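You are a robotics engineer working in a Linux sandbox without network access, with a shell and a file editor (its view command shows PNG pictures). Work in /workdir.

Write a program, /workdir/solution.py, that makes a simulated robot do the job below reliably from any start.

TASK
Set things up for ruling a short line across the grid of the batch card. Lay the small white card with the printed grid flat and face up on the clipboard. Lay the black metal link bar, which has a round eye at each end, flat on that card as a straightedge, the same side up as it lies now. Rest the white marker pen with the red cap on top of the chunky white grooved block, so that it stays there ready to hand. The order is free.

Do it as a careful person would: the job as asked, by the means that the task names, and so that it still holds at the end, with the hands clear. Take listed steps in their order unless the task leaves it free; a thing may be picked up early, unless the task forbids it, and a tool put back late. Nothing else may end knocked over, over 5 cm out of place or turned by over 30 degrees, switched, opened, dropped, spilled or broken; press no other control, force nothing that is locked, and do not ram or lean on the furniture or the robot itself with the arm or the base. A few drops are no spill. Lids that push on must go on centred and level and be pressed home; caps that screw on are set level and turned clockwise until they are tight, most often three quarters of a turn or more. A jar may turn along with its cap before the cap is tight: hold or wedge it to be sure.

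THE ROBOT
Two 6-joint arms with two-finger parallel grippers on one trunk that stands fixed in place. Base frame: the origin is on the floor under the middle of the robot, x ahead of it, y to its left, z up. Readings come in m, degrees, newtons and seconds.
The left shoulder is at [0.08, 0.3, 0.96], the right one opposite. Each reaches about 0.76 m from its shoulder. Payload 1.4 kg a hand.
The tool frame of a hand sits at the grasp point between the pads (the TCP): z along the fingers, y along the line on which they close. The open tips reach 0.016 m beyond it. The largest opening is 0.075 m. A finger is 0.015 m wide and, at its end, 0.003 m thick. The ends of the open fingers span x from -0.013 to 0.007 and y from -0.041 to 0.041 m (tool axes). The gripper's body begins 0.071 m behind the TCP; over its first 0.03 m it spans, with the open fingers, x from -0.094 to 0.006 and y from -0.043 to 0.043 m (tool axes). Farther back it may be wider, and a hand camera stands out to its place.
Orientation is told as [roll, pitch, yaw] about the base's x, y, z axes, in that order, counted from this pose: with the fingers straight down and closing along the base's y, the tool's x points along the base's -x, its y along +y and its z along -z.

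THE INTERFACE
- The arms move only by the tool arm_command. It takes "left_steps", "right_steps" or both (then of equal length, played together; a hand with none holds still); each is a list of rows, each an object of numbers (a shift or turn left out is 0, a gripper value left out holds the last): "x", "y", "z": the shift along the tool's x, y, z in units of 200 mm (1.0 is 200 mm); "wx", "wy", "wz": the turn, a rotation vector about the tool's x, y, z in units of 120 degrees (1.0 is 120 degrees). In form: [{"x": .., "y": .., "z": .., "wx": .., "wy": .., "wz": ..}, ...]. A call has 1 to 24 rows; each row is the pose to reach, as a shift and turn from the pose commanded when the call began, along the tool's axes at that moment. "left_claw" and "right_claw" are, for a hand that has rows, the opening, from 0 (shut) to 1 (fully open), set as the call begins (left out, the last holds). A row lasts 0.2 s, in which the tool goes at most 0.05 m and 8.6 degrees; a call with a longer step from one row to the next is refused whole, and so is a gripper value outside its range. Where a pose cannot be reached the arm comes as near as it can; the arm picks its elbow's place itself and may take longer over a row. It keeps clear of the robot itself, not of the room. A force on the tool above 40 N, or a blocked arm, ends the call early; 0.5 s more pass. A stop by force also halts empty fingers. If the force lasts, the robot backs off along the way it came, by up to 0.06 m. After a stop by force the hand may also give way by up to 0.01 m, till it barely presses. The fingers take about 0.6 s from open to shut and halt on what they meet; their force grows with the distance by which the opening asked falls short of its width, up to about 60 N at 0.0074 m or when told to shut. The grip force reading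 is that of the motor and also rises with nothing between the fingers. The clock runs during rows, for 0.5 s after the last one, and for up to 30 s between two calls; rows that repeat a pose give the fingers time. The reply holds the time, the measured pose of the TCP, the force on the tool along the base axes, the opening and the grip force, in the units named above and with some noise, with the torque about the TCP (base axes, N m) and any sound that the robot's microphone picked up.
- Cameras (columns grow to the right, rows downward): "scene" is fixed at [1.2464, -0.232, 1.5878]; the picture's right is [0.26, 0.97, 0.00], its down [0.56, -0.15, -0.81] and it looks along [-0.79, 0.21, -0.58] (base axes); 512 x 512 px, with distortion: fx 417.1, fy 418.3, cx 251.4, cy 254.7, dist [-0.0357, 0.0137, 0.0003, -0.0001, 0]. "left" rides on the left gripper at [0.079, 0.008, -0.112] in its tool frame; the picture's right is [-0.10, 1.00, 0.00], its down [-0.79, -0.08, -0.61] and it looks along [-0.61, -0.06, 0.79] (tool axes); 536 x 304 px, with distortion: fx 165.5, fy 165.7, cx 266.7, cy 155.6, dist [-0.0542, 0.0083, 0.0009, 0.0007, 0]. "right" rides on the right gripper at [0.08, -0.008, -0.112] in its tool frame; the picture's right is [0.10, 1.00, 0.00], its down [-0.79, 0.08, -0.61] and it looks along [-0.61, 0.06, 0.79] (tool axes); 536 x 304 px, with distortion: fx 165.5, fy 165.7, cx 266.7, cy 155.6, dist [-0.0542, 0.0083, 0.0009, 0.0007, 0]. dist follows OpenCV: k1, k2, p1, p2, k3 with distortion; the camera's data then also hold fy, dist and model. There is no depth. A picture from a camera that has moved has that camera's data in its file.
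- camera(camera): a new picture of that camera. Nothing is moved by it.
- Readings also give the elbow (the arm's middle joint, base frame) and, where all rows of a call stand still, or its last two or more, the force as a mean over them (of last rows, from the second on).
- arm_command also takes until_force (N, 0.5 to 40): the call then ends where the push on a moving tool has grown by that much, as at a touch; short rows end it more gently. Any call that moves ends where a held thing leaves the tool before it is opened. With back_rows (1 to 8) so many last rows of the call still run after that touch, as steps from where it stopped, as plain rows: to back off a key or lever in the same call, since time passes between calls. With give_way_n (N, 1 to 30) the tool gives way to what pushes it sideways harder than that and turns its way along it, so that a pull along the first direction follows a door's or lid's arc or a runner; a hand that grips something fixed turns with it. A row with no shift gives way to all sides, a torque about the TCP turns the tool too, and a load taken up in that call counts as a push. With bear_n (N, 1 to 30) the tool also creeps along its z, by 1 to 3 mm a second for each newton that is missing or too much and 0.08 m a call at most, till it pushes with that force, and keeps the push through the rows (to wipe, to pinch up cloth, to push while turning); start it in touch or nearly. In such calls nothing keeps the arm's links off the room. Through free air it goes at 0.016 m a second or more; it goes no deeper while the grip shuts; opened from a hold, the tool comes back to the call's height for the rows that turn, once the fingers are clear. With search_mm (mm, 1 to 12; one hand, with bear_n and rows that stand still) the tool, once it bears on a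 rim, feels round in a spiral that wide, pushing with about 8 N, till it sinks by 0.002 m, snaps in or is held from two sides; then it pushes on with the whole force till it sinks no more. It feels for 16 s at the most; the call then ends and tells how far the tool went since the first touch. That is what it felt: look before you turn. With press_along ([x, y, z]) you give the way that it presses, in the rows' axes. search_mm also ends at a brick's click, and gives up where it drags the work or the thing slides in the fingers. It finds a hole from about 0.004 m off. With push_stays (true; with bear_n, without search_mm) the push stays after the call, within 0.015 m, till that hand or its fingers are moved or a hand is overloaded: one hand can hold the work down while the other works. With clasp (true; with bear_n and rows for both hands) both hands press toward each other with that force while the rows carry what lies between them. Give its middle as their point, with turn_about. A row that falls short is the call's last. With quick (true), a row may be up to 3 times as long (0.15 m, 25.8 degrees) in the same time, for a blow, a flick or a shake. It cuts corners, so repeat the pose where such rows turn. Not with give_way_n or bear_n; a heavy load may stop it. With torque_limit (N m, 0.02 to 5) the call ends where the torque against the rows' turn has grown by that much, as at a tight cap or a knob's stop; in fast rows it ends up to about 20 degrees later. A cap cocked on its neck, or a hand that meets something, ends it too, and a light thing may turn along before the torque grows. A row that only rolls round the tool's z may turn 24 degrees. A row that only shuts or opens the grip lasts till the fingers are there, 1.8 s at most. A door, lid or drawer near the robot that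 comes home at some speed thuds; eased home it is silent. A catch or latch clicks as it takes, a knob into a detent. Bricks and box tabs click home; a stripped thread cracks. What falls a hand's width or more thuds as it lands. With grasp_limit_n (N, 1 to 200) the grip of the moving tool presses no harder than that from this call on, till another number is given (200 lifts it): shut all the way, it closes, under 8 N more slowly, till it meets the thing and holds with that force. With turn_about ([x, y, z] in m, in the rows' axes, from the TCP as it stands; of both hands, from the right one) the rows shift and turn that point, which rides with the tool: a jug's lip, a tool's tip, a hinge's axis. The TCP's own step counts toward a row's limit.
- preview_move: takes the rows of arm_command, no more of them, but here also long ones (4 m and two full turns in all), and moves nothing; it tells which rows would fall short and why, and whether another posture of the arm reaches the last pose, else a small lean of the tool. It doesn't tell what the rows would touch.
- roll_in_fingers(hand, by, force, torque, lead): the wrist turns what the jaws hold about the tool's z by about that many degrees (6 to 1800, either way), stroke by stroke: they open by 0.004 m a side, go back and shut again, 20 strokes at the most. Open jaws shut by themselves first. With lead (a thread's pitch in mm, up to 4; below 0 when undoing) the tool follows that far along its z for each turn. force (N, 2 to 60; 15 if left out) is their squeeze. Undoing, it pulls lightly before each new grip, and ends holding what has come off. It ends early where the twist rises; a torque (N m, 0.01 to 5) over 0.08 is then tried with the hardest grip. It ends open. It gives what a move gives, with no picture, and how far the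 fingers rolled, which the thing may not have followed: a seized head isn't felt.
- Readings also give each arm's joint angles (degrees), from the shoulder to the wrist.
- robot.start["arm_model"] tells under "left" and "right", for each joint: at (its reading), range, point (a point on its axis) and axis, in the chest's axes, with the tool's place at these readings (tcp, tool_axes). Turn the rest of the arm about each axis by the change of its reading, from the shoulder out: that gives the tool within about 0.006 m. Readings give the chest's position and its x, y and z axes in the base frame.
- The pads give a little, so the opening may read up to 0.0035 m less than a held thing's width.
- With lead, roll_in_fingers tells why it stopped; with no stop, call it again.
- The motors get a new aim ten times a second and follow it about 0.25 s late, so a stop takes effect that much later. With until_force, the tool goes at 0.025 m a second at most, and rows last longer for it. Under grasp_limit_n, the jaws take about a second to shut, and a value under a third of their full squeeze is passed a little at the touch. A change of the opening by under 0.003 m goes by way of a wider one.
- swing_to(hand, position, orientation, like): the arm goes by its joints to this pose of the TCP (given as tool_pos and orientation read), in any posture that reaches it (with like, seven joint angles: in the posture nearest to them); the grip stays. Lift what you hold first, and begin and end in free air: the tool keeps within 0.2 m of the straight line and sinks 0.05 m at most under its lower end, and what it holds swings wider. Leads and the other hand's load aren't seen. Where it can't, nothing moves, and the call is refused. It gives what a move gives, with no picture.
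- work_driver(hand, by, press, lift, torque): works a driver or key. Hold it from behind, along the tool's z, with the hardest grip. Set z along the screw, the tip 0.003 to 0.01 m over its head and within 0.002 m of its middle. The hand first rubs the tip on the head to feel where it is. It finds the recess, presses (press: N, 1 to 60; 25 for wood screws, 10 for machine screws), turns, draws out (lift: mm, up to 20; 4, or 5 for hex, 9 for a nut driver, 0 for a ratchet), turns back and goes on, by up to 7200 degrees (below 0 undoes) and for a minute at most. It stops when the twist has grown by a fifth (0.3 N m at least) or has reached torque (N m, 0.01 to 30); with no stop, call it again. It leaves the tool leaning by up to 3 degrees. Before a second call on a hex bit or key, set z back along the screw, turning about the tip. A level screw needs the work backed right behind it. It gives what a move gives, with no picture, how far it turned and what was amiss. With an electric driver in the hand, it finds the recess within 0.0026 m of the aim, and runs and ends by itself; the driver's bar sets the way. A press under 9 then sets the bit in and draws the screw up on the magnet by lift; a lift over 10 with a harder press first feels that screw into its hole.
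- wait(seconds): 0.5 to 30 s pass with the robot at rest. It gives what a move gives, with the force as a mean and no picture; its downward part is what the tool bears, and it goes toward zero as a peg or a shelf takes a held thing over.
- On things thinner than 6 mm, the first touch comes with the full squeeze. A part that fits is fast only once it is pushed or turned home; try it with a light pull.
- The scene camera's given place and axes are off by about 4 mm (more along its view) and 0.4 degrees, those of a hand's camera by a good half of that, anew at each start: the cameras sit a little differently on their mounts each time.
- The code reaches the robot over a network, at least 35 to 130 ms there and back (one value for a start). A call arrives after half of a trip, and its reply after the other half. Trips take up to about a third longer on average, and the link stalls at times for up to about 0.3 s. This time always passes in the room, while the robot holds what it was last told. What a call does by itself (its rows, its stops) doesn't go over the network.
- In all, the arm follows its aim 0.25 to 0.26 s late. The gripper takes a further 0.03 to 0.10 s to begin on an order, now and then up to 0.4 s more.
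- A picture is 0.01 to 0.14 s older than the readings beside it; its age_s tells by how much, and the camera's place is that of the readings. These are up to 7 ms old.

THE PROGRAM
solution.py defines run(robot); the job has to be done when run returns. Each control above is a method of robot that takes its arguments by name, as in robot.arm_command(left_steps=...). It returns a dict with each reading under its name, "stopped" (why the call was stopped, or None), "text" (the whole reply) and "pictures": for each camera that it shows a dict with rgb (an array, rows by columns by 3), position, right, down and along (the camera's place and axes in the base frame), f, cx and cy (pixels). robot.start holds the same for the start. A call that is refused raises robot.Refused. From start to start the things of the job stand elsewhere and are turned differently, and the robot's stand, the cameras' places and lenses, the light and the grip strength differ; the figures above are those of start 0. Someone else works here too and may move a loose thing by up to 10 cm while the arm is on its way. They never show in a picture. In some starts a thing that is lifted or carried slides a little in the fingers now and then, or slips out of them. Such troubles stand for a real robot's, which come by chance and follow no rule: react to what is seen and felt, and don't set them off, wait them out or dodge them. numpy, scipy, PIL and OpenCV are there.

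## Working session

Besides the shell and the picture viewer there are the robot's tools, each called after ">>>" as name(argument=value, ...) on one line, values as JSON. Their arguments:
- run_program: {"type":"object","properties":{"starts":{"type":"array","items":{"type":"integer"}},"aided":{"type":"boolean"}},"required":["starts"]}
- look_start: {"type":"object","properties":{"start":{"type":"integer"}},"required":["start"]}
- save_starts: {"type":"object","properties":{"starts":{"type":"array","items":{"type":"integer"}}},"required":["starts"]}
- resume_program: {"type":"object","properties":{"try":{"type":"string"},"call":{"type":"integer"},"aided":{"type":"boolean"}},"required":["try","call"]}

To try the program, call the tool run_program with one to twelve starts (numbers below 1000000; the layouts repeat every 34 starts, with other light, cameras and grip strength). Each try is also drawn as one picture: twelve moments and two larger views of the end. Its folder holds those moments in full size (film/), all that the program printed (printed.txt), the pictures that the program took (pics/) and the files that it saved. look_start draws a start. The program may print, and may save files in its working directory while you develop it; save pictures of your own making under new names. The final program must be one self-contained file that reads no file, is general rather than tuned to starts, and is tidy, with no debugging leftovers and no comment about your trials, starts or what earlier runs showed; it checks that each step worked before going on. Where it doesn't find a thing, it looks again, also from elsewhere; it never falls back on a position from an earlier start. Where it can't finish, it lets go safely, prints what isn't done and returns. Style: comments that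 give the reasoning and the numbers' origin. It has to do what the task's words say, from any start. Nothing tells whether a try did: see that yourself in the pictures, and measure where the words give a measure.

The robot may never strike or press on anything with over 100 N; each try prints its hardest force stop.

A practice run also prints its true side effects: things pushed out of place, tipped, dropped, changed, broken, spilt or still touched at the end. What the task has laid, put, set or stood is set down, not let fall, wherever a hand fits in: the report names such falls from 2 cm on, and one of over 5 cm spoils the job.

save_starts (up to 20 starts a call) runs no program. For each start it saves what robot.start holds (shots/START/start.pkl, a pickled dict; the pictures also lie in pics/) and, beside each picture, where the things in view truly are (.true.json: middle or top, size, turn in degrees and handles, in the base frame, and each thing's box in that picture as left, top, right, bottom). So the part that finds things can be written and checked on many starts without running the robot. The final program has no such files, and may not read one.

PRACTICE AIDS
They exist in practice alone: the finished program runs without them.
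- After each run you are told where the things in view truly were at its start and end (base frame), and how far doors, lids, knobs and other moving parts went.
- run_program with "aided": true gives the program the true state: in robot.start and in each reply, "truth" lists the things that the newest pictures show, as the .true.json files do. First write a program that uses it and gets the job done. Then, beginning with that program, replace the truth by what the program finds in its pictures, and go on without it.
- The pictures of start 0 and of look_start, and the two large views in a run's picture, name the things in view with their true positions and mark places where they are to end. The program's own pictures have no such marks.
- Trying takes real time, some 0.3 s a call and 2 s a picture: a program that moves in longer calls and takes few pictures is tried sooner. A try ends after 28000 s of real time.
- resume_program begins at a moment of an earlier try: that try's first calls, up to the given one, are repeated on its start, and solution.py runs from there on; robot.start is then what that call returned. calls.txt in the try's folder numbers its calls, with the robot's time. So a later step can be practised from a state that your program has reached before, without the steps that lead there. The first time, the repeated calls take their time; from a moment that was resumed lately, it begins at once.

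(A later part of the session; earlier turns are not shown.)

View /workdir/v/a.png

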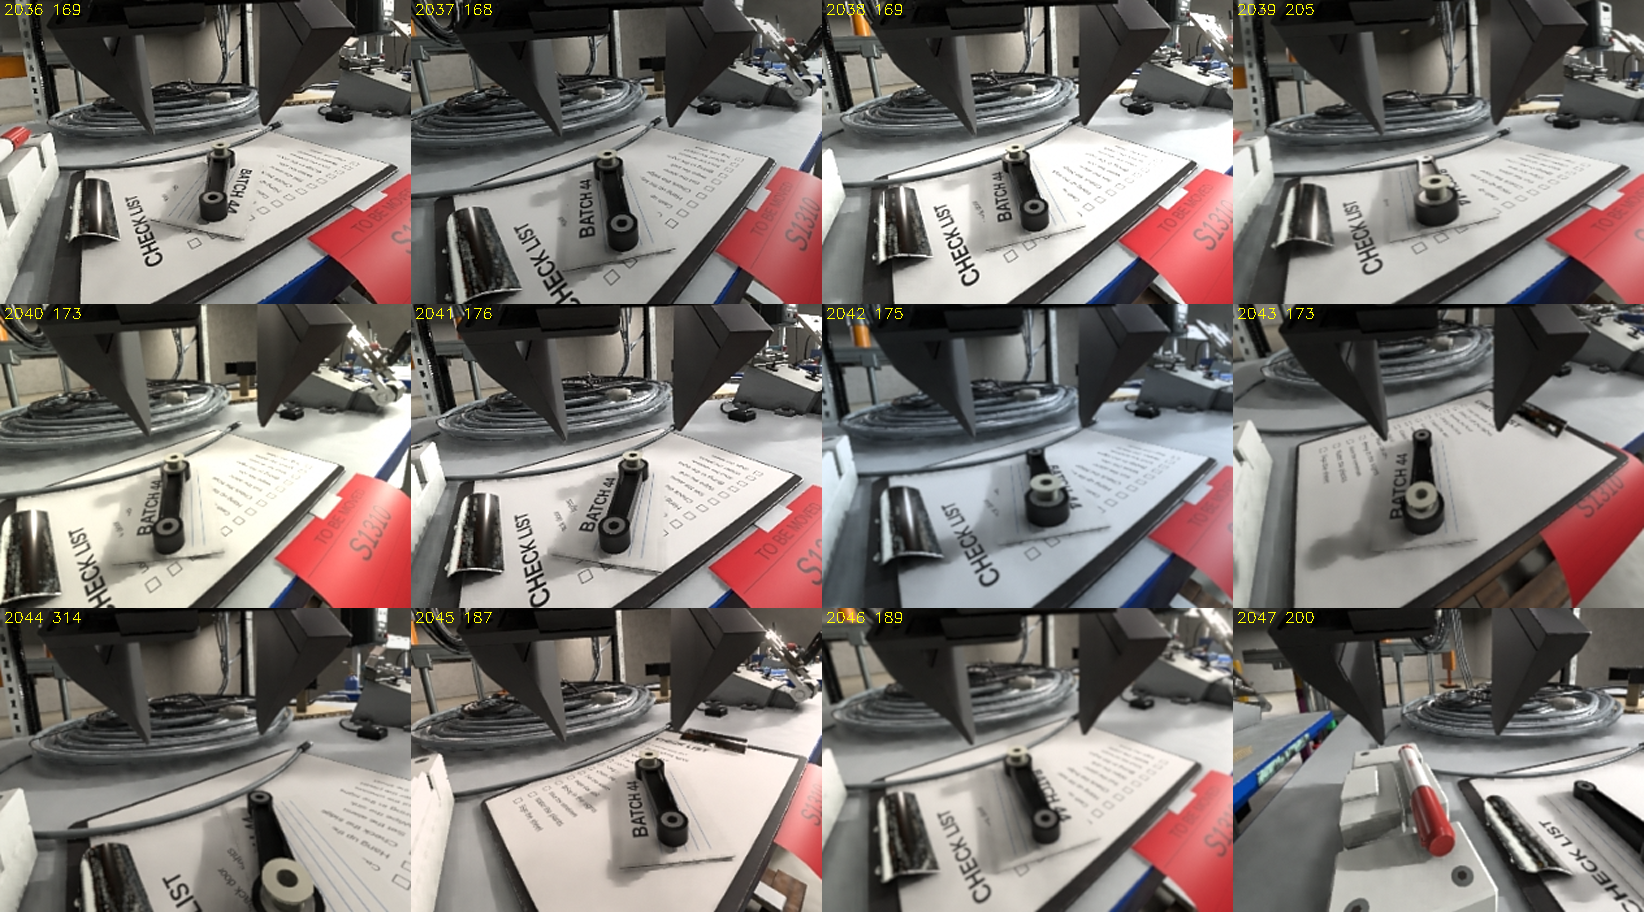

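```bash
cd /workdir; sed -n 1,480p solution.py
```

```text
"""Set things up for ruling a line: the batch card on the clipboard, the link bar on the card,
and the marker pen on the grooved block.

Things are found by fitting their outlines and contrasts to the pictures. The same fits to the
bench, the clipboard and the block tell how far each hand really is from its readings. The right
hand slides the card over the bench's edge, pinches it there and lays it on the clipboard; the left
hand then moves the link and the marker. Every step begins with a new look, and a part of the job
counts as done only once it has been seen to be done.
"""
from functools import partial

import cv2
import numpy as np
from scipy.ndimage import maximum_filter
from scipy.spatial.transform import Rotation

# ------------------------------------------------------------------------------------------
# Poses: 4 x 4 matrices, in metres and degrees. All helpers work on whole stacks of them.
# ------------------------------------------------------------------------------------------


def shift(x=0.0, y=0.0, z=0.0):
    x, y, z = np.broadcast_arrays(x, y, z)
    pose = np.tile(np.eye(4), x.shape + (1, 1))
    pose[..., :3, 3] = np.stack([x, y, z], -1)
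    return pose


def turn(axis, degrees):
    angle = np.radians(degrees)
    i, j = {"x": (1, 2), "y": (2, 0), "z": (0, 1)}[axis]
    pose = np.tile(np.eye(4), angle.shape + (1, 1))
    pose[..., i, i] = pose[..., j, j] = np.cos(angle)
    pose[..., j, i], pose[..., i, j] = np.sin(angle), -np.sin(angle)
    return pose


def spin(vector):
    """The turn by a rotation vector."""
    poses = np.tile(np.eye(4), (np.size(vector) // 3, 1, 1))
    poses[:, :3, :3] = Rotation.from_rotvec(np.reshape(vector, (-1, 3)), degrees=True).as_matrix()
    return poses.reshape(np.shape(vector)[:-1] + (4, 4))


def lying(x, y, z, yaw):
    return shift(x, y, z) @ turn("z", yaw)


def place(pose):
    return pose[..., :3, 3]


def yaw_of(pose):
    return np.degrees(np.arctan2(pose[..., 1, 0], pose[..., 0, 0]))


def apply(pose, points):
    return np.asarray(points) @ np.swapaxes(pose[..., :3, :3], -1, -2) + pose[..., None, :3, 3]


def difference(to, start):
    """Shift and rotation vector, both in base axes, that lead from one pose to another."""
    way, rotation = place(to) - place(start), to[..., :3, :3] @ np.swapaxes(start[..., :3, :3], -1, -2)
    vector = Rotation.from_matrix(rotation.reshape(-1, 3, 3)).as_rotvec(degrees=True)
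    return np.concatenate([way, vector.reshape(way.shape)], -1)


def moved(pose, change):
    """The pose after such a difference: it turns about its own origin."""
    result = spin(change[..., 3:]) @ pose
    result[..., :3, 3] = place(pose) + change[..., :3]
    return result


def apart(one, other):
    """How far apart two poses are; a degree counts as 1.5 mm, as at the end of a hand-sized thing."""
    return norm(difference(one, other) * np.repeat([1, 0.0015], 3), axis=-1)


def wrap(degrees, period=360):
    return (degrees + period / 2) % period - period / 2


def lack(value, wanted, unit):
    """A cost for falling short of what is wanted: 1 at one unit short, 4 at two."""
    return (np.maximum(wanted - value, 0) / unit)**2


def grid(*axes):
    """All combinations of the given values, one to a row."""
    return np.stack(np.meshgrid(*axes, indexing="ij"), -1).reshape(-1, len(axes)).astype(float)


inverse, norm = np.linalg.inv, np.linalg.norm

# ------------------------------------------------------------------------------------------
# The arm. Lengths and joint ranges are those of robot.start["arm_model"].
# ------------------------------------------------------------------------------------------

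DOWN = turn("y", 180)                # the tool at orientation [0, 0, 0]
ARM_FOOT = {"left": (0.06, 0.3, 0.96), "right": (0.06, -0.3, 0.96)}    # on the first axis
SHOULDER, UPPER_ARM, FOREARM, WRIST = 0.02, 0.264, 0.2522, 0.074
ELBOW_STRAIGHT = 13.76               # the elbow's reading when the arm is stretched
WRIST_TO_TCP = (0.044, 0.0, 0.1663)
HOME = np.array([0, 8, 118, 54, 0, 0])                   # elbow bent, fingers straight down
JOINT_LIMITS = np.array([148, 118, 175, 88, 88, 118])    # of each range, the end that the arm can come near


def joints(hand, pose):
    """The six joint angles for a tool pose, and the reach that the arm has to spare there."""
    wrist = place(pose) - pose[..., :3, :3] @ WRIST_TO_TCP - ARM_FOOT[hand]
    swivel = np.arctan2(wrist[..., 1], wrist[..., 0])
    in_plane = turn("z", -np.degrees(swivel)) @ pose
    pitch = np.arctan2(in_plane[..., 0, 2], in_plane[..., 2, 2]) % (2 * np.pi)
    side = np.arcsin(np.clip(in_plane[..., 1, 2], -1, 1))
    rest = turn("y", 180 - np.degrees(pitch)) @ in_plane
    roll = np.arctan2(rest[..., 0, 1], -rest[..., 0, 0])
    out = np.hypot(wrist[..., 0], wrist[..., 1]) - SHOULDER - WRIST * np.sin(pitch)
    up = wrist[..., 2] - WRIST * np.cos(pitch)
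    span = np.hypot(out, up)
    bend = np.arccos(np.clip((span**2 - UPPER_ARM**2 - FOREARM**2) / (2 * UPPER_ARM * FOREARM), -1, 1))
    lift = np.arctan2(out, up) - np.arctan2(FOREARM * np.sin(bend), UPPER_ARM + FOREARM * np.cos(bend))
    elbow = bend + np.radians(ELBOW_STRAIGHT)
    angles = np.stack([swivel, lift, elbow, pitch - lift - elbow, side, roll], -1)
    return np.degrees(angles), UPPER_ARM + FOREARM - span


def tool_pose(hand, angles):
    swivel, lift, elbow, pitch, side, roll = np.moveaxis(angles, -1, 0)
    return (shift(*ARM_FOOT[hand]) @ turn("z", swivel) @ shift(x=SHOULDER)
            @ turn("y", lift) @ shift(z=UPPER_ARM)
            @ turn("y", elbow - ELBOW_STRAIGHT) @ shift(z=FOREARM)
            @ turn("y", pitch + ELBOW_STRAIGHT) @ shift(z=WRIST)
            @ turn("x", -side) @ turn("z", roll) @ shift(*WRIST_TO_TCP))


def heading_to(hand, point):
    return np.degrees(np.arctan2(point[1] - ARM_FOOT[hand][1], point[0] - ARM_FOOT[hand][0]))


def pointing(heading, tilt, roll=0.0):
    """Fingers tilted from straight down toward a heading, then rolled about themselves."""
    return turn("z", heading) @ turn("y", -np.asarray(tilt)) @ DOWN @ turn("z", roll)


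def read_pose(reply, hand):
    roll, pitch, yaw = reply[hand + "_orientation"]
    return shift(*reply[hand + "_tool_pos"]) @ turn("z", yaw) @ turn("y", pitch) @ turn("x", roll) @ DOWN


# ------------------------------------------------------------------------------------------
# What the things look like. Sizes are in mm, measured on rectified pictures, in each thing's
# own frame: origin under its middle, x along its length, z up.
# ------------------------------------------------------------------------------------------

LIGHT, RED, INK = range(3)           # the layers that View makes of a picture


def line(a, b, spacing=10.0):
    """Evenly spread points between two ends."""
    a, b = np.array(a, float), np.array(b, float)
    count = max(1, round(norm(b - a) / spacing))
    return a + np.outer((np.arange(count) + 0.5) / count, b - a)


def rectangle(x0, x1, y0, y1, z):
    return [(x0, y0, z), (x1, y0, z), (x1, y1, z), (x0, y1, z), (x0, y0, z)]


def arc(x, radius, z, first=0, last=360, y=0):
    angles = np.radians(np.linspace(first, last, round((last - first) / 36) + 1))
    return [(x + radius * np.cos(a), y + radius * np.sin(a), z) for a in angles]


class Shape:
    """Edges, and pairs of point sets that differ in one layer of the picture."""

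    def __init__(self, radius, edge_share=0.5, knob=()):
        self.radius, self.edge_share = radius / 1000, edge_share
        self.knob = np.float32(knob) / 1000      # a ball (x, y, z, radius) that hides lower parts
        self.edges = np.zeros((0, 10), np.float32)
        self.contrasts = []

    def edge(self, corners, sign, layer=LIGHT, spacing=10.0, round_by=0.0, half_height=0.0):
        """An outline, anticlockwise. sign: +1 if the layer is higher inside, -1 if lower, 0 if
        either. For a rod (round_by) or an upright wall (half_height) give the middle line:
        where the outline is seen then depends on the viewpoint."""
        for a, b in zip(corners, corners[1:]):
            along = np.subtract(b, a) / norm(np.subtract(b, a))
            rows = [[*point / 1000, *along, round_by / 1000, half_height / 1000, sign, layer]
                    for point in line(a, b, spacing)]
            self.edges = np.vstack([self.edges, np.float32(rows)])

    def contrast(self, layer, high, low, full, ratio=1, broad=True):
        """The layer is higher at the high points than ratio times at the low ones; full is the
        difference that counts in full. Broad contrasts show even from a few mm off."""
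        self.contrasts.append((layer, np.float32(high) / 1000, np.float32(low) / 1000, full, ratio, broad))

    def past_knob(self, points, poses):
        """1 for each point that the knob leaves in sight of a camera at the origin, else 0."""
        if not len(self.knob):
            return np.ones(len(points), np.float32)
        rays, knob = apply(poses, points), apply(poses, self.knob[None, :3])
        share = np.minimum((rays * knob).sum(-1, keepdims=True) / (rays * rays).sum(-1, keepdims=True), 1)
        return np.float32((norm(rays * share - knob, axis=-1) > self.knob[3]) | (points[:, 2] > self.knob[2]))


def bench_shape():
    """The origin is the front left corner of the top. The red tag and the black sensor box
    give a hold along the front edge, which looks the same everywhere. The next bench's edge,
    parallel to the left one, tells the height of a camera that looks along both."""
    shape = Shape(600)
    for y0, y1 in ((0, -420), (-590, -1100)):
        shape.edge([(0, y0, 0), (0, y1, 0)], +1, spacing=14)
        shape.edge([(0, y0, -38.6), (0, y1, -38.6)], 0, spacing=35)
    shape.edge([(500, 0, 0), (0, 0, 0)], +1, spacing=18)
    shape.edge([(120, 84.3, 0), (500, 84.3, 0)], +1, spacing=18)
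    tag = [(15, 1), (-10, 1), (-30, -10), (-45, -27)]
    shape.edge([(x, -426, z) for x, z in tag], +1, RED, spacing=7)
    shape.edge([(x, -585, z) for x, z in tag[::-1]], +1, RED, spacing=7)
    shape.edge(rectangle(167, 211, -767, -723, 7), -1, spacing=14, half_height=7)
    for inside, outside in ((-436, -416), (-575, -595)):
        shape.contrast(RED, grid([-12, -4], inside, 0), grid([-12, -4], outside, 0), 0.4)
    shape.contrast(LIGHT, grid(8, [-30, -90, -330, -400, -620, -700, -800], 0),
                   grid(-6, [-30, -90, -330, -400, -620, -700, -800], 0), 0.6)
    return shape


def clipboard_shape():
    """An A4 sheet in a dark border, with the clip at +y and the print on the -x half."""
    shape = Shape(170)
    shape.edge(rectangle(-105.5, 105.5, -148.7, 148.7, 4), +1, spacing=13)
    for side in (-1, 1):
        shape.contrast(LIGHT, grid(side * 99, [-120, 0, 120], 4), grid(side * 110, [-120, 0, 120], 4), 0.8)
    shape.contrast(LIGHT, grid([-80, 80], [-139, 139], 4), grid([-80, 80], [-152, 156], 4), 0.8)
    rows = range(-110, 110, 11)
    shape.contrast(INK, grid(range(-85, -25, 6), rows, 4), grid(range(15, 50, 6), rows, 4), 0.04, broad=False)
    clip = range(-45, 46, 6)
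    shape.contrast(INK, grid(clip, range(120, 141, 5), 8), grid(clip, range(-138, -119, 5), 4), 0.1, broad=False)
    return shape


def block_shape():
    """Two end pieces with two screws each; between them, past the cross grooves, a low lane
    on the -y side and two steps on the +y side."""
    shape = Shape(110)
    for face in ((56, 109, -40, 40, 58), (-109, -56, -40, 40, 58), (-39, 39, -40, -8, 57),
                 (-41, 41, -3.5, 40, 65), (-18.5, 18.5, 12, 40, 71)):
        shape.edge(rectangle(*face), 0, spacing=12)
    for end in (-1, 1):
        top = np.vstack([grid([end * 66, end * 80], [-27, 0, 27], 58), grid(end * 95, [-10, 10], 58)])
        shape.contrast(LIGHT, top, grid(end * 48, [-30, -15, 0, 15, 30], 57), 0.15)
        for y in (-26, 26):
            shape.edge(arc(end * 95.3, 4, 58, y=y)[::2], -1)
            shape.contrast(INK, [(end * 95.3, y, 58)], top[top[:, 1] * y >= 0], 0.2, ratio=4)
    return shape


def card_shape():
    """The heading tells the card from other paper; its edges hardly show on the clipboard."""
    shape = Shape(55, edge_share=0.3)
    shape.edge(rectangle(-63.5, 63.5, -38, 38, 1.5), +1)
    letters = [[(-39, 17), (-39, 26.4), (-32, 26), (-32, 22), (-38, 21.7), (-31, 20.5), (-31.5, 17.3), (-39, 17)],
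               [(-27.7, 16), (-23, 27), (-18.3, 16)], [(-26, 19.5), (-20, 19.5)],
               [(-17.5, 26.4), (-8.3, 26.4)], [(-13, 26), (-13, 16)],
               [(3, 24.5), (-1.3, 26.6), (-5, 25), (-6, 21.6), (-5, 18.2), (-1.3, 16.7), (3, 18.8)],
               [(6.9, 16), (6.9, 27)], [(14.8, 16), (14.8, 27)], [(7, 21.7), (14.8, 21.7)],
               [(28.3, 16), (28.3, 27), (22.8, 19), (30.5, 19)], [(37.6, 16), (37.6, 27), (32.1, 19), (39.8, 19)]]
    strokes = np.vstack([line((*a, 1.5), (*b, 1.5), 2.5) for path in letters for a, b in zip(path, path[1:])])
    band = grid(np.arange(-43, 43.1, 1.5), [13.5, 17, 20, 23, 26, 29.5], 1.5)
    gaps = band[norm(band[:, None] - strokes, axis=2).min(1) > 2.4]
    margin = np.vstack([grid([-30, 0, 30], [33.5, 4, -13, -31], 1.5), grid([-51, 51], [21.5, -13], 1.5)])
    rules = np.array([8.4, 0, -8.4, -16.8, -25.2])
    for xs in ([-36, -30, -23], [-13, -5, 7, 13], [27, 32, 37]):
        shape.contrast(INK, grid(xs, 21.5, 1.5), margin, 0.08, ratio=2.5)
    for x0, x1 in ((-45, -17), (-17, 12), (12, 45)):
        shape.contrast(INK, *[p[(p[:, 0] >= x0) & (p[:, 0] < x1)] for p in (strokes, gaps)], 0.2, broad=False)
    shape.contrast(INK, grid(range(-50, 51, 20), rules, 1.5), grid(range(-50, 51, 20), rules - 4.2, 1.5),
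                   0.04, broad=False)
    return shape


def dark_bar(shape, z):
    """Add the tests for a black shank at this height, with lighter ground beside it and past its small end."""
    shank = grid([-26, -14, -2, 10], 0, z)
    for ground in (grid([-32, -18, -4, 10], -24, z - 4), grid([-32, -18, -4, 10], 24, z - 4),
                   arc(-48.5, 28, 7, 126, 234)):
        shape.contrast(LIGHT, ground, shank, 0.8)
    return shank


def free_ends(shape):
    """Add the tests that tell a link without its pale bush from a stretch of a long dark border."""
    for ground, eye in (((73, 0, 16), (50, 0, 16)), ((-70, 0, 11), (-52, 0, 11))):
        shape.contrast(LIGHT, [ground], [eye], 0.6)


LINK_OUTLINE = arc(-48.5, 11.2, 7, 50, 310) + [(27, -10.7, 7)] + arc(43, 16.4, 7, -135, 135) + [(-38, 7.7, 7)]


def link_shape():
    """The pale bush stands out of the big eye at +x, on the side that has to stay up."""
    shape = Shape(55, knob=(43, 0, 20.5, 12.5))
    shape.edge(LINK_OUTLINE, -1, spacing=7, half_height=6.7)
    for x, wall, top, ring, hole in ((43, 16, 25.3, 12, 4.8), (-48.5, 11, 14, 8.5, 3.8)):
        shape.edge([(x, 0, 1), (x, 0, 13), (x, 0, 1)], -1, spacing=6, round_by=wall)
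        shape.edge(arc(x, ring, top), +1)
        shape.edge(arc(x, hole, top)[::2], -1)
    black = np.vstack([dark_bar(shape, 12), arc(43, 14.5, 5)[1:]])
    shape.contrast(LIGHT, arc(43, 8, 25.3)[1::2], black, 1.0)
    return shape


def link_on_edge_shape(side):
    """After a fall the link may stand on the rims of its eyes, with the bush toward side * y."""
    shape = Shape(55)
    for x0, x1, z, half in ((-54, -43, 11.2, 10.6), (-36, -5, 12.7, 8.4), (-5, 26, 14.5, 10), (35, 51, 16.4, 15.6)):
        shape.edge([(x0, -6.8, z), (x1, -6.8, z)], -1, spacing=8, half_height=half)
        shape.edge([(x1, 6.8, z), (x0, 6.8, z)], -1, spacing=8, half_height=half)
    for x, y0, y1, z, radius, sign in ((-48.5, -6, 6, 11.2, 11.2, -1), (43, -6, 6, 16.4, 16.4, -1),
                                       (43, side * 9, side * 16, 16.4, 9, 0)):
        shape.edge([(x, y0, z), (x, y1, z), (x, y0, z)], sign, spacing=4 if sign else 2, round_by=radius)
    shape.edge([(37, side * 18.3, 16.4), (49, side * 18.3, 16.4)], 0, spacing=2, half_height=11.5)
    dark_bar(shape, 15)
    free_ends(shape)
    shape.contrast(LIGHT, grid([30, 43, 56], -side * 24, 16), grid([33, 43, 53], 0, [16, 26]), 0.6)
    return shape


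def link_upside_down_shape():
    """Then it is black all over, and the bush raises the big eye by 11 mm."""
    shape = Shape(55)
    shape.edge([(x, y, z + 0.107 * (x + 60)) for x, y, z in LINK_OUTLINE], -1, spacing=7, half_height=6.7)
    dark_bar(shape, 16)
    free_ends(shape)
    shape.contrast(LIGHT, arc(43, 30, 20, -108, 108), arc(43, 11, 25)[1:], 0.8)
    return shape


def marker_shape():
    """A white barrel between the red cap at +x and a red plug."""
    shape = Shape(60)
    for x0, x1, radius, sign, layer, spacing in ((22, 62, 9.2, +1, RED, 5), (-67, -60, 8.2, +1, RED, 4),
                                                 (-58, 18, 8.2, 0, LIGHT, 10)):
        shape.edge([(x0, 0, 9), (x1, 0, 9), (x0, 0, 9)], sign, layer, spacing, round_by=radius)
    for x, z, radius, way in ((21, 17, 0, -1), (-60, 17, 0, 1), (57.5, 9, 10.5, 1), (-59, 9, 10.5, -1)):
        shape.edge([(x, -4 * way, z), (x, 4 * way, z)], +1, RED, spacing=2.5, round_by=radius)
    cap, barrel = grid([32, 44, 56], 0, 14), grid([-46, -36, -6, 6], 0, 14)
    for side in (-1, 1):
        shape.contrast(RED, cap, cap + (0, side * 22, -3), 0.4)
    shape.contrast(RED, cap, np.vstack([barrel[2:], [(95, 0, 9)]]), 0.4)
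    shape.contrast(RED, [(-64, 0, 15)], [(-46, 0, 14), (-64, 21, 11), (-64, -21, 11)], 0.25)
    shape.contrast(LIGHT, barrel, cap, 0.5)
    return shape


SHAPES = {"bench": bench_shape(), "clipboard": clipboard_shape(), "block": block_shape(),
          "card": card_shape(), "link": link_shape(), "marker": marker_shape(),
          "link, bush left": link_on_edge_shape(1), "link, bush right": link_on_edge_shape(-1),
          "link, bush down": link_upside_down_shape()}


# ------------------------------------------------------------------------------------------
# Pictures
# ------------------------------------------------------------------------------------------


class View:
    """One picture. Poses given to its methods are in the camera's frame (right, down, along)."""

    def __init__(self, picture):
        self.picture = picture
        self.lens = [float(picture[key]) for key in ("f", "fy", "cx", "cy")]
        self.distortion = [float(value) for value in picture["dist"][:4]]
        self.told = np.eye(4)                    # the camera's pose as the robot reports it
        self.told[:3] = np.transpose([picture[key] for key in ("right", "down", "along", "position")])
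        self.pose = self.told                    # and as World has corrected it
        rgb = cv2.GaussianBlur(np.float32(picture["rgb"]), (0, 0), 0.6)
        red, green, blue = cv2.split(rgb)
        # Ratios make all three layers the same in sun and shade. Blue is left out of the
        # lightness, so that the bench's blue rim is dark against its top.
        light = np.log((red + green) / 2 + 15)
        redness = np.clip((red - np.maximum(green, blue)) / (red + 25), 0, 1)
        ink = np.minimum(cv2.morphologyEx(light, cv2.MORPH_BLACKHAT, np.ones((11, 11))), 0.7)
        self.layers = [light, redness, ink]
        self.soft_layers = [cv2.GaussianBlur(layer, (0, 0), 1.2) for layer in self.layers]
        self.slopes = cv2.merge([cv2.Sobel(layer, -1, *order) / 8
                                 for layer in (light, redness) for order in ((1, 0), (0, 1))])
        self.soft_slopes = 2 * cv2.GaussianBlur(self.slopes, (0, 0), 2.5)
        self.clear = np.zeros(light.shape, np.float32)       # 1 where nothing known is in the way
        self.clear[3:-3, 3:-3] = 1

    def darker_than(self, ground):
        """The same view with only what is darker than this light layer, on plain white."""
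        grey = 270 * np.exp(np.minimum(self.layers[LIGHT] - ground, 0)) - 15
        view = View({**self.picture, "rgb": cv2.merge([grey] * 3)})
        view.pose = self.pose
        return view

    def pixels(self, points):
        (fx, fy, cx, cy), (k1, k2, p1, p2) = self.lens, self.distortion
        depth = np.maximum(points[..., 2], 1e-3)
        x, y = points[..., 0] / depth, points[..., 1] / depth
        r2 = np.minimum(x * x + y * y, 5)        # beyond the picture's corners the model fails
        gain = 1 + r2 * (k1 + k2 * r2) + 2 * (p1 * y + p2 * x)
        return np.stack([fx * (x * gain + p2 * r2) + cx, fy * (y * gain + p1 * r2) + cy], -1).clip(-3e3, 3e3)

    @staticmethod
    def sample(image, pixels):
        spots = np.float32(pixels).reshape(-1, pixels.shape[-2], 2)
        return cv2.remap(image, spots, None, cv2.INTER_LINEAR).reshape(pixels.shape[:-1] + image.shape[2:])

    def without(self, points, clear):
        """A mask, less what a convex body covers."""
        points = points[points[:, 2] > 0.4 * norm(points[:, :2], axis=1)]
        if not len(points):
            return clear
        hull = cv2.convexHull(np.int32(self.pixels(points)))
        return cv2.polylines(cv2.fillConvexPoly(clear.copy(), hull, 0), [hull], True, 0, 4)

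    def outline(self, edges, poses):
        """Where the edge points are seen, and their outward normals in the picture."""
        poses = np.float32(poses)
        points, up = apply(poses, edges[:, :3]), poses[..., None, :3, 2]
        normals = np.cross(points, edges[:, 3:6] @ np.swapaxes(poses[..., :3, :3], -1, -2))
        normals /= norm(normals, axis=-1, keepdims=True) + 1e-9
        points += normals * edges[:, 6:7] + up * edges[:, 7:8] * np.sign((normals * up).sum(-1, keepdims=True))
        return self.pixels(points), normals[..., :2] / (norm(normals[..., :2], axis=-1, keepdims=True) + 1e-9)

    def inward_slope(self, edges, pixels, normals, soft=False):
        """The rise of each edge's layer per pixel toward the inside, and the square of its whole slope."""
        slopes = self.sample(self.soft_slopes if soft else self.slopes, pixels)
        across, down = (np.where(edges[:, 9] == RED, slopes[..., 2 + i], slopes[..., i]) for i in (0, 1))
        return -across * normals[..., 0] - down * normals[..., 1], across * across + down * down + 1e-9

    def edge_strength(self, edges, pixels, normals, soft=False):
        """0 to 1 for each point: is there an edge of the right kind and direction?"""
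        inward, whole = self.inward_slope(edges, pixels, normals, soft)
        inward = np.where(edges[:, 8] == 0, abs(inward), np.maximum(inward * edges[:, 8], 0))
        # 3 % a pixel is about twice the grain; the power halves the score at 24 degrees off.
        return inward / (inward + 0.03) * np.square(np.square(inward * inward / whole))

    def score(self, shape, poses, clear, stage):
        """How well a shape fits at each pose, up to 1. Stage 0 tests only the broad contrasts,
        stage 1 everything in the softened picture, stage 2 everything in the sharp one.
        What is hidden counts as a poor fit, but not as evidence against."""
        hidden, poses, terms = 0.25, np.float32(poses), []
        for layer, high, low, full, ratio, broad in shape.contrasts:
            if broad or stage:
                means, scatter, shown = [], 0, 1
                for points in (high, low):
                    pixels = self.pixels(apply(poses, points))
                    seen = self.sample(clear, pixels) * shape.past_knob(points, poses)
                    values = self.sample((self.layers if stage == 2 else self.soft_layers)[layer], pixels)
                    shares = seen / (seen.sum(-1, keepdims=True) + 1e-6)
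                    means.append((values * shares).sum(-1))
                    scatter += np.sqrt((np.square(values - means[-1][:, None]) * shares).sum(-1))
                    shown = np.minimum(shown, 2.5 * seen.mean(-1))
                # In clutter the points of one set differ as much as the two sets do.
                term = np.tanh(1.5 * (means[0] - ratio * means[1]) / np.hypot(full, (0.6, 1, 1.3)[stage] * scatter))
                terms.append(shown * term + (1 - shown) * hidden)
        # A geometric mean, so that one failed test outweighs several passed by chance.
        contrast = np.exp(np.log(np.maximum(terms, 0) + 0.1 + 0.07 * np.minimum(terms, 0)).mean(0)) - 0.1
        if not stage:
            return contrast
        pixels, normals = self.outline(shape.edges, poses)
        seen = self.sample(clear, pixels)
        edges = self.edge_strength(shape.edges, pixels, normals, stage == 1) * seen + (1 - seen) * hidden
        counted = shape.past_knob(shape.edges[:, :3], poses)
        return shape.edge_share * (edges * counted).sum(-1) / counted.sum(-1) + (1 - shape.edge_share) * contrast

    def search(self, shape, pose_at, low, high, clear):
        """The best (score, pose in the base frame) among pose_at(*shifts, angle) with arguments
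        from low to high. The peaks of a 6 mm grid are climbed in ever finer steps."""
        to_camera = inverse(self.pose)
        mm = np.array([0.001] * (len(low) - 1) + [np.degrees(0.0013 / shape.radius)])

        def rate(spots, stage):
            flat = spots.reshape(-1, len(mm))
            parts = [self.score(shape, to_camera @ pose_at(*flat[i:i + 4000].T), clear, stage)
```

```bash
cd /workdir; sed -n 481,930p solution.py
```

```text
                     for i in range(0, len(flat), 4000)]
            return np.concatenate(parts).reshape(spots.shape[:-1])

        axes = [np.linspace(a, b, round((b - a) / step) + 1) for a, b, step in zip(low, high, 6 * mm)]
        spots = np.stack(np.meshgrid(*axes), -1)
        few = spots[..., 0].size < 2000          # then the costly test can be afforded at once
        scores = rate(spots, int(few))
        peaks = few | (scores == maximum_filter(scores, 3, mode="nearest"))
        spots, scores = spots[peaks], scores[peaks]
        steps = grid(*np.outer(mm, [0, -1, 1]))
        rounds = ([(20, 3, 1), (10, 2, 1), (8, 1.5, 2)] if few else
                  [(300, 3, 0), (60, 3, 1), (30, 3, 1), (15, 2, 1), (15, 1.5, 2)])
        for keep, step, stage in rounds + [(6, 1.5, 2), (4, 1, 2), (3, 1, 2), (2, 0.5, 2)]:
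            spots = spots[np.argsort(-scores)[:keep]]
            if keep in (30, 15):                 # most shapes fit nearly as well end for end
                spots = np.vstack([spots, spots[:3] + np.append(0 * mm[1:], 180)])
            trials = spots[:, None] + steps * step
            rated = rate(trials, stage)
            spots, scores = trials[np.arange(len(trials)), rated.argmax(1)], rated.max(1)
        return scores.max(), pose_at(*spots[scores.argmax(), :, None])[0]


# ------------------------------------------------------------------------------------------
# Where everything is
# ------------------------------------------------------------------------------------------

BENCH_TOP = 0.9
PAPER_TOP, BLOCK_TOP = 0.904, 0.958
HALF_SIZE = {"clipboard": (0.114, 0.16), "block": (0.109, 0.04), "card": (0.0635, 0.038),
             "link": (0.0595, 0.016), "marker": (0.0675, 0.01)}
HEIGHT = {"link": 0.026, "marker": 0.018}
# Scores just above those that other things reach by chance. An unlikely find needs more, as does
# a tipped link, which is no more than a dark bar; where a thing is well known to be, less will do.
GOOD_FIT = {"bench": 0.41, "clipboard": 0.57, "block": 0.64, "card": 0.59, "link": 0.64, "marker": 0.65}
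DOUBT, FULL_TRUST = 0.07, 0.15
# Parts that hide a thing or look like it, as boxes in their landmark's frame.
PARTS = {"block": ("block", (-0.107, -0.038, 0.012), (0.107, 0.038, 0.058)),
         "clip": ("clipboard", (-0.048, 0.122, 0.006), (0.048, 0.152, 0.018)),
         "link": ("link", (-0.058, -0.012, 0.002), (0.058, 0.012, 0.016)),
         "link's foot": ("link", (-0.055, -0.007, 0), (0.055, 0.007, 0.006)),
         "marker": ("marker", (-0.067, -0.011, 0), (0.067, 0.011, 0.009)),
         "sensor": ("bench", (0.169, -0.765, 0.005), (0.209, -0.725, 0.02)),
         "tag": ("bench", (-0.045, -0.585, -0.01), (0.012, -0.426, 0)),
         "rim": ("bench", (0, -0.3, -0.039), (0, 0, -0.008)),
         "coil": ("bench", (0.28, -0.7, 0), (0.6, -0.25, 0))}
IGNORED = {"block": [], "clipboard": ["block"], "card": ["block", "link", "clip", "tag", "sensor", "coil"],
           "link": ["block", "clip", "sensor", "rim", "coil"], "marker": ["block", "tag"]}
# The stretches of the bench, from its left end, that are searched one by one, and the one in
# which each thing is kept.
STRETCHES = [(-0.16, 0.006), (-0.3, -0.14), (-0.6, -0.28), (-0.86, -0.58)]
USUAL_STRETCH = {"link": 0, "marker": 0, "block": 1, "clipboard": 2, "card": 3}
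# What belongs to the bench, as boxes measured from its front left corner.
FURNITURE = [((0, -1.6, -0.04), (0.8, 0, 0)),                    # the top
             ((0.06, 0.084, -0.04), (0.8, 0.8, 0)),              # the next bench
             ((-0.02, 0.088, -0.9), (0.11, 0.16, 1.0)),          # the post with its pipe and hook
             ((-0.05, -0.585, -0.045), (0.018, -0.426, 0)),      # the red tag
             ((0.045, -1.2, 0), (0.4, -0.84, 0.2)),              # the clamping fixture
             ((0.16, -0.85, 0.1), (0.24, -0.81, 0.17)),          # its swing stop
             ((0.167, -0.767, 0), (0.211, -0.723, 0.022)),       # the sensor box
             ((0.28, -0.7, 0), (0.8, -0.2, 0.04))]               # the coil of cable
# What else a thing may lie on, as boxes in their landmark's frame, the lower ones first.
CLIP = (-0.052, 0.115, 0), (0.052, 0.16, 0.017)
SOLIDS = [("clipboard", (-0.114, -0.16, 0), (0.114, 0.16, 0.004)),
          ("clipboard", *CLIP),
          ("block", (-0.109, -0.04, 0), (0.109, 0.04, 0.058)),
          ("block", (-0.041, -0.003, 0), (0.041, 0.04, 0.065)),
          ("block", (-0.019, 0.008, 0), (0.019, 0.04, 0.071))]
NO_LOAD = np.zeros((0, 3))


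def body(name):
    """Points all over the box that holds the link or the marker."""
    x, y = HALF_SIZE[name]
    return grid(np.linspace(-x, x, 7), [-y, y], [0, HEIGHT[name]])


def finger_corners(width):
    """The two fingers, in tool axes: pyramids with flat inner faces, as the hand cameras show."""
    finger = np.array([(0.007, 0, 0.016), (0.007, 0.003, 0.016), (-0.01, 0, 0.01), (-0.07, 0, -0.06),
                       (0.009, 0, -0.062), (0.009, 0.022, -0.062), (-0.02, 0.022, -0.08)])
    return [(finger + (0, width / 2, 0)) * (1, side, 1) for side in (-1, 1)]


# What else of a hand is in the picture, for its own camera and for the scene camera.
PALM = [(x, side * y, z) for side in (-1, 1)
        for x, y, z in ((0.008, 0.046, -0.058), (-0.02, 0.06, -0.085), (-0.05, 0.06, -0.12))]
WHOLE_HAND = np.vstack([grid([-0.094, 0.006], [-0.045, 0.045], [-0.06, -0.24]), grid(0.09, [-0.03, 0.03], -0.112)])


class World:
    """A Kalman filter over the three large things and the errors of cameras and arms.

    The hands are several degrees from where they are read, which would be centimetres on the
    bench. So each picture is first fitted to the edges of bench, clipboard and block. An arm's
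    error is modelled as joint offsets, large in the wrist, that leave the TCP's place nearly right
    in the home posture; a shift of the camera on its mount; and a remainder (play, sag) that holds
    only near the posture in which it was seen."""

    SIZE = 51
    SLOTS = {"bench": slice(0, 3), "clipboard": slice(3, 6), "block": slice(6, 9),
             "scene": slice(9, 15), "left": slice(15, 33), "right": slice(33, SIZE)}
    JOINTS, SHIFT, MOUNT, REST = slice(0, 6), slice(6, 9), slice(9, 12), slice(12, 18)
    REMAINDER = np.array([0.0025] * 3 + [0.4] * 3)

    def __init__(self, robot):
        self.robot = robot
        self.state = np.zeros(self.SIZE)
        arm = [0.5] * 3 + [2.8] * 3 + [0.002] * 3 + [0.0025] * 3 + list(self.REMAINDER)    # the robot's stated errors
        self.spread = np.diag(np.square([0.0] * 9 + [0.005] * 3 + [0.4] * 3 + arm * 2))
        self.mounts = {hand: inverse(read_pose(robot.start, hand)) @ View(robot.start["pictures"][hand]).told
                       for hand in ARM_FOOT}
        self.reply = robot.start                 # the newest readings
        self.last_look = {}                      # hand: its read pose at its last picture
        self.things = {}                         # name: pose, as last seen
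        self.loads = dict.fromkeys(ARM_FOOT, NO_LOAD)    # points of what each hand holds, in tool axes
        self.forms = {name: name for name in HALF_SIZE}  # which of SHAPES each thing shows
        self.handled = set()                     # the things that the fingers have been at
        self.touches = 0                         # how often a hand has come down on something
        self.trust = {}                          # name: by how much a fit at that pose may fall short
        self.surplus = 0.0                       # by how much the latest find was better than a good fit
        self.near_misses = []                    # (shortfall, pose) of the fits that were not good enough
        self.background = None                   # the scene's lightness at the start, without the link
        self.lane_votes = 0.0
        self.random = np.random.default_rng(0)

    def nearness(self, hand, reading):
        """How much of the remainder still holds: it fades over 15 cm or 50 degrees."""
        change = difference(reading, self.last_look.get(hand, reading))
        return np.exp(-norm(change[..., :3], axis=-1) / 0.15 - norm(change[..., 3:], axis=-1) / 50)[..., None]

    def error(self, hand, reading, state):
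        """What has to be added to a read pose to get the true one."""
        own, angles = state[..., self.SLOTS[hand]], joints(hand, reading)[0]
        error, at_home = (difference(tool_pose(hand, posture + own[..., self.JOINTS]), tool_pose(hand, posture))
                          for posture in (angles, HOME))
        error[..., :3] += own[..., self.SHIFT] - at_home[..., :3]
        return error + own[..., self.REST] * self.nearness(hand, reading)

    def true_pose(self, hand, reading):
        return moved(reading, self.error(hand, reading, self.state))

    def reading_for(self, hand, pose):
        return moved(pose, self.error(hand, pose, -self.state))

    def landmark_pose(self, name, state):
        x, y, yaw = np.moveaxis(state[..., self.SLOTS[name]], -1, 0)
        return lying(x, y, BENCH_TOP, yaw)

    def note(self, name, pose, trust=FULL_TRUST, error=0.008):
        """Record a thing; a landmark starts afresh in the filter, with this error and one degree."""
        self.things[name], self.trust[name] = pose, min(trust, FULL_TRUST)
        if name in self.SLOTS:
            slot = self.SLOTS[name]
            self.state[slot] = *place(pose)[:2], yaw_of(pose)
            self.spread[slot, :] = self.spread[:, slot] = 0
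            self.spread[slot, slot] = np.diag([error**2, error**2, 1.0])

    def look(self, camera):
        """A new picture with its corrected pose."""
        if camera != "scene":                    # the hand sways for a second after a move
            self.reply = self.robot.wait(seconds=1.0)
        view, slot = View(self.robot.camera(camera=camera)["pictures"][camera]), self.SLOTS[camera]
        if camera == "scene":
            def camera_pose(state):
                return moved(view.told, state[..., slot])

            for hand in ARM_FOOT:
                tool = self.true_pose(hand, read_pose(self.reply, hand))
                if place(tool)[2] > BENCH_TOP:
                    self.mask_hand(view, hand, inverse(view.told) @ tool, WHOLE_HAND)
        else:
            mount = self.mounts[camera]
            reading = view.told @ inverse(mount)
            self.mask_hand(view, camera, inverse(mount), PALM)
            keep, noise = np.ones(self.SIZE), np.zeros(self.SIZE)
            keep[slot][self.REST] = 0.9 * self.nearness(camera, reading)
            noise[slot][self.REST] = self.REMAINDER * np.sqrt(1 - keep[slot][self.REST]**2)
            noise[3:9] = [0.0004, 0.0004, 0.1] * 2                   # loose things may creep
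            self.state *= keep
            self.spread = self.spread * np.outer(keep, keep) + np.diag(noise**2)
            self.last_look[camera] = reading

            def camera_pose(state):
                tool = moved(reading, self.error(camera, reading, state))
                return tool @ shift(*np.moveaxis(state[..., slot][..., self.MOUNT], -1, 0)) @ mount
        if "bench" in self.things:
            self.register(view, camera_pose)
        view.pose = camera_pose(self.state)
        if "block" in self.things:
            self.check_block_side(view)
        return view

    def mask_hand(self, view, hand, tool, housing):
        for part in finger_corners(self.reply[hand + "_width"]) + [housing, self.loads[hand]]:
            view.clear = view.without(apply(tool, part), view.clear)

    def check_block_side(self, view):
        """The block looks much the same end for end, so all pictures vote on where its lane is."""
        both = self.things["block"] @ turn("z", [0, 180])
        self.lane_votes += view.score(SHAPES["block"], inverse(view.pose) @ both, view.clear, 2) @ (1, -1)
        if self.lane_votes < 0:
            self.state[self.SLOTS["block"]][2] += 180
            self.things["block"], self.lane_votes = both[1], -self.lane_votes

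    def unhidden(self, view, camera_pose, parts=("block",)):
        """The clear part of a picture, less where these parts of the landmarks are."""
        clear = view.clear
        for name, low, high in (PARTS[part] for part in parts):
            if name in self.things:
                box = grid(*np.linspace(low, high, 5).T)
                clear = view.without(apply(inverse(camera_pose) @ self.things[name], box), clear)
        return clear

    def register(self, view, camera_pose):
        """Update the filter from the landmarks' edges, if a large enough share of them fits."""
        names = [name for name in self.SLOTS if name in self.things]
        edges = np.vstack([SHAPES[name].edges for name in names])
        on_block = np.concatenate([[name == "block"] * len(SHAPES[name].edges) for name in names])

        def outline(state):
            to_camera = inverse(camera_pose(state))
            parts = [view.outline(SHAPES[name].edges, to_camera @ self.landmark_pose(name, state)) for name in names]
            return [np.concatenate(part, -2) for part in zip(*parts)]

        def slopes(state, normals):
            nudges = np.diag(np.sqrt(np.diag(self.spread)) * 0.1 + 1e-9)
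            pixels = outline(np.vstack([state, state + nudges]))[0]
            return ((pixels[1:] - pixels[0]) * normals).sum(-1).T / np.diag(nudges)

        def settle(state):
            """Pull the outline onto the nearest fitting edges, with a shrinking catch range."""
            for step, catch in enumerate((8, 5, 4, 3, 2.5, 2)):
                pixels, normals = outline(state)
                if step % 3 == 0:
                    slope, past_block = slopes(state, normals), self.unhidden(view, camera_pose(state))
                offsets = np.arange(-catch - 0.5, catch + 0.6, 0.5)
                probes = pixels + offsets[:, None, None] * normals
                seen = worth * np.where(on_block, view.sample(view.clear, pixels), view.sample(past_block, pixels))
                strength = view.edge_strength(edges, probes, normals) * view.sample(view.clear, probes)
                steepness = abs(view.inward_slope(edges, probes, normals)[0])
                strength *= steepness == maximum_filter(steepness, (3, 1))
                strength = strength[1:-1] * np.exp(-(offsets[1:-1, None] / catch)**2)
                gaps, found = offsets[1 + strength.argmax(0)], strength.max(0) * seen
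                wanted = gaps + slope @ (state - self.state)
                for _ in range(2):
                    # Neighbouring points share their errors, so each counts as 1.4 pixels of noise.
                    weights = 0.5 * found / (1 + (gaps / (0.4 * catch))**2)**2
                    spread = np.linalg.solve(np.eye(self.SIZE) + self.spread @ (slope.T * weights) @ slope, self.spread)
                    change = spread @ (slope.T * weights) @ wanted
                    gaps = wanted - slope @ change
                state = self.state + change
            surprise = change @ (slope.T * weights) @ gaps           # squared, in standard deviations
            return found.sum() - 0.2 * seen.sum() - surprise / 4, found.sum() / (seen.sum() + 5), state, spread

        # Points that are far off or seen at a flat angle crowd together; those within 6 pixels count as one.
        pixels = outline(self.state)[0]
        worth = 1 / np.maximum(1 - norm(pixels - pixels[:, None], axis=-1) / 6, 0).sum(1)
        guesses = self.random.multivariate_normal(self.state, self.spread, 2500, check_valid="ignore")
        pixels, normals = outline(guesses)
        merit = ((view.edge_strength(edges, pixels, normals, True) - 0.2) * view.sample(view.clear, pixels)) @ worth
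        starts = [self.state, *guesses[np.argsort(-merit)[:9]]]
        _, fit, state, spread = max(map(settle, starts), key=lambda result: result[0])
        if fit > 0.35:                           # chance matches reach about 0.25
            self.state, self.spread = state, (spread + spread.T) / 2
            self.things.update({name: self.landmark_pose(name, state) for name in names})

    def obstacles(self, but=()):
        """Boxes (pose, low corner, high corner) that the hands keep clear of, the bench's top first."""
        bench = self.things["bench"]
        boxes = [(bench, low, high) for low, high in FURNITURE]
        for name, top in HEIGHT.items():
            if name in self.things and name not in but:
                x, y = HALF_SIZE[name]
                boxes.append((self.things[name], (-x, -y, 0), (x, y, top)))
        return boxes + [(self.things[name], low, high) for name, low, high in SOLIDS[1:]
                        if name in self.things and name not in but]

    def local(self, name, points):
        """Points of the base frame in a thing's own."""
        return apply(inverse(self.things[name]), points)

    def surface(self, points):
        """The height of whatever is uppermost at these points."""
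        height = np.full(points.shape[:-1], BENCH_TOP)
        for name, low, high in SOLIDS:
            x, y, _ = np.moveaxis(self.local(name, points), -1, 0)
            height[(x > low[0]) & (x < high[0]) & (y > low[1]) & (y < high[1])] = BENCH_TOP + high[2]
        return height

    def resting(self, name, x, y, yaw):
        """The poses in which a thing comes to rest there: on those two points under its middle
        line, one in each half, that hold its middle highest."""
        if name in self.SLOTS:
            return lying(x, y, BENCH_TOP, yaw)
        along = np.array([0.2, 0.55, 0.9]) * HALF_SIZE[name][0]
        back, front = (self.surface(apply(lying(x, y, 0, yaw), grid(end * along, 0, 0))) for end in (-1, 1))
        slopes = ((front[:, None] - back[..., None]) / (along + along[:, None])).reshape(len(x), -1)
        heights = np.tile(front, 3) - slopes * np.tile(along, 3)
        best = range(len(x)), heights.argmax(1)
        return lying(x, y, heights[best], yaw) @ turn("y", -np.degrees(np.arctan(slopes[best])))

    def inset(self, pose):
        """How far a pose lies inside the bench's front and left edges."""
        x, y, _ = place(inverse(self.things["bench"]) @ pose)
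        return min(x, -y)

    def lies_low(self, name):
        """On the bench or the clipboard, not on the block or the clip."""
        return place(self.things[name])[2] < PAPER_TOP + 0.003

    def regions(self, name, within):
        """Where to seek a thing, as (middle, half size, parts to ignore, allowance), the likeliest first.
        Where it is expected, part of it will do; where it has no business, it has to show clearly."""
        corner, pose = place(self.things["bench"])[:2], self.things.get(name)
        if self.trust.get(name):
            hiding = [part for part in IGNORED[name] if part in ("block", "link") and self.lies_low(name)]
            yield place(pose)[:2], 0.012, hiding, self.trust[name]
        if pose is not None:
            yield place(pose)[:2], within or 0.13, IGNORED[name], 0.0
        if name in self.handled:
            yield place(self.things["block"])[:2], (0.1, 0.05), [], 0.0
            yield place(self.things["clipboard"] @ shift(y=0.15))[:2], (0.07, 0.04), ["block"], 0.0
        if pose is None or within is None:
            for index in np.argsort(abs(np.arange(len(STRETCHES)) - USUAL_STRETCH[name])):
                right, left = STRETCHES[index]
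                yield (corner + (0.16, (left + right) / 2), (0.16, (left - right) / 2), IGNORED[name],
                       0.0 if index == USUAL_STRETCH[name] else -0.08)

    def spot(self, view, name, within=0.13, any_form=False, doubt=0.0):
        """Seek a thing in a picture, up to so far from where it is believed to be (None: all over
        the bench), and record it. False if it isn't seen. doubt raises the bar for a new place."""
        corner, pose = place(self.things["bench"])[:2], self.things.get(name)
        # Only the robot's own handling can have tipped a thing over.
        forms = [form for form in SHAPES if form.startswith(name) and any_form and name in self.handled]
        best, found = -np.inf, None
        for middle, half, ignored, allowance in self.regions(name, within):
            expected = allowance > 0
            yaws = yaw_of(pose) + np.array([-7, 7]) if expected else (0, 355)
            low, high = np.c_[np.clip([middle - half, middle + half], corner - (0, 0.9), corner + (0.36, 0)), yaws]
            for form in forms if forms and not expected else [self.forms[name]]:
                tipped = form != name            # then the clip or the marker's shadow would pass for it
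                clear = self.unhidden(view, view.pose, ignored + tipped * ["clip", "marker"])
                score, candidate = view.search(SHAPES[form], partial(self.resting, name), low, high, clear)
                surplus = score - GOOD_FIT[name] - DOUBT * tipped
                merit = surplus + 0.03 * expected                # in a close call the expected place wins
                shortfall = doubt * (not expected) - allowance - surplus
                if self.inset(candidate) < 0:
                    continue
                if shortfall > 0:
                    self.near_misses.append((shortfall, candidate))
                elif merit > best:
                    best, found = merit, (surplus, candidate, form)
            if best > 0.1 and (found[2] == name or not expected):
                break
        if found is None:
            return False
        self.surplus, candidate, self.forms[name] = found
        if name == "block" and pose is not None:                 # which end is which is left to the vote
            candidate = candidate @ turn("z", 180 * round(yaw_of(inverse(pose) @ candidate) / 180))
        unmoved = pose is not None and apart(candidate, pose) < (0.008 if name in self.SLOTS else 0.02)
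        trust = max(self.surplus, 0) + unmoved * self.trust.get(name, 0)
        # The filter knows a landmark better than one picture does, unless it has clearly been moved.
        if name in self.SLOTS and (unmoved or self.surplus < 0):
            self.trust[name] = min(max(trust, self.trust[name]), FULL_TRUST)
            return unmoved
        self.note(name, candidate, trust)
        return True

    def trace_link(self):
        """A fallen link may lie any way up, and then looks like many a border or shadow. But it is
        the one dark bar, under 25 pixels wide, that the scene camera did not see at the start."""
        view, (x, y, _) = self.look("scene"), place(self.things["bench"])
        surroundings = cv2.morphologyEx(view.layers[LIGHT], cv2.MORPH_CLOSE, np.ones((25, 25)))
        news = view.darker_than(np.minimum(surroundings, self.background))
        score, pose = news.search(SHAPES["link, bush down"], partial(self.resting, "link"), (x, y - 0.6, 0),
                                  (x + 0.3, y, 355), self.unhidden(view, view.pose, ["marker"]))
        found = score > 0.5                      # the border of a nudged clipboard reaches about 0.45
        if found:
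            self.note("link", pose)
        return found

    def tell_link_side(self, views):
        """Record which way up the link lies; False if it is not there. Each view rates each form close
        round its place. Tipping a link that lies well would do harm, so that form gets a slight lead,
        and the plain black one, which fits any dark bar fairly well, is set back."""
        leads = {"link": 0.02, "link, bush left": 0, "link, bush right": 0, "link, bush down": -0.04}
        middle, hiding = place(self.things["link"])[:2], ["block"] if self.lies_low("link") else []
        low, high = np.c_[[middle - 0.015, middle + 0.015], (0, 355)]
        fits = {form: [view.search(SHAPES[form], partial(self.resting, "link"), low, high,
                                   self.unhidden(view, view.pose, hiding)) for view in views]
                for form in leads}
        form = max(fits, key=lambda form: np.mean([score for score, _ in fits[form]]) + leads[form])
        score, pose = max(fits[form], key=lambda fit: fit[0])
        self.forms["link"] = form
        self.note("link", pose)
        return score > GOOD_FIT["link"] - FULL_TRUST


# ------------------------------------------------------------------------------------------
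# Moving an arm
# ------------------------------------------------------------------------------------------

FULL_OPENING = 0.075
STEADY_REACH = 0.02                  # with less reach to spare the arm begins to wobble


def finger_points(width):
    """Points along the fingers' outer edges, in tool axes."""
    return np.vstack([np.linspace(finger[1], finger[base], 6)
                      for finger in finger_corners(width) for base in (3, 5)])


# The rest of the hand as balls (x, y, z, radius) in tool axes: body, camera, wrist.
HAND_BALLS = np.vstack([grid([-0.004, -0.044, -0.084], [-0.038, 0, 0.038], [-0.08, -0.1], 0.01),
                        grid(0.079, [-0.016, 0.016], -0.112, 0.02),
                        grid(-0.044, 0, [-0.13, -0.17, -0.21], 0.042)])


def clearance(poses, points, boxes, radii=0.0):
    """For each pose, the least distance from the points that ride with it to the boxes."""
    least = np.full(poses.shape[:-2], np.inf)
    for pose, low, high in boxes:
        local = apply(np.float32(inverse(pose) @ poses), np.float32(points))
        outside = np.maximum(np.float32(low) - local, local - np.float32(high))
        distance = norm(np.maximum(outside, 0), axis=-1) + np.minimum(outside.max(-1), 0)
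        least = np.minimum(least, (distance - radii).min(-1))
    return least


def fine_way(poses):
    """The straight lines from each pose to the next, in steps of 3 mm or 2 degrees."""
    way = [poses[0]]
    for start, end in zip(poses, poses[1:]):
        count = int(apart(end, start) / 0.003) + 1
        way.extend(moved(start, np.outer(np.arange(1, count + 1) / count, difference(end, start))))
    return np.array(way)


class Arm:
    """Takes true poses, and turns them into commands for the soft, slightly miscalibrated arm."""

    def __init__(self, world, hand):
        self.world, self.hand = world, hand
        self.command = self.reading              # rows count from the last commanded pose
        self.calibrated = False
        self.misses = []                         # where along a thing the fingers have tried it in vain
        self.least_width = 0.0                   # fingers that close further have lost their load

    @property
    def reading(self):
```

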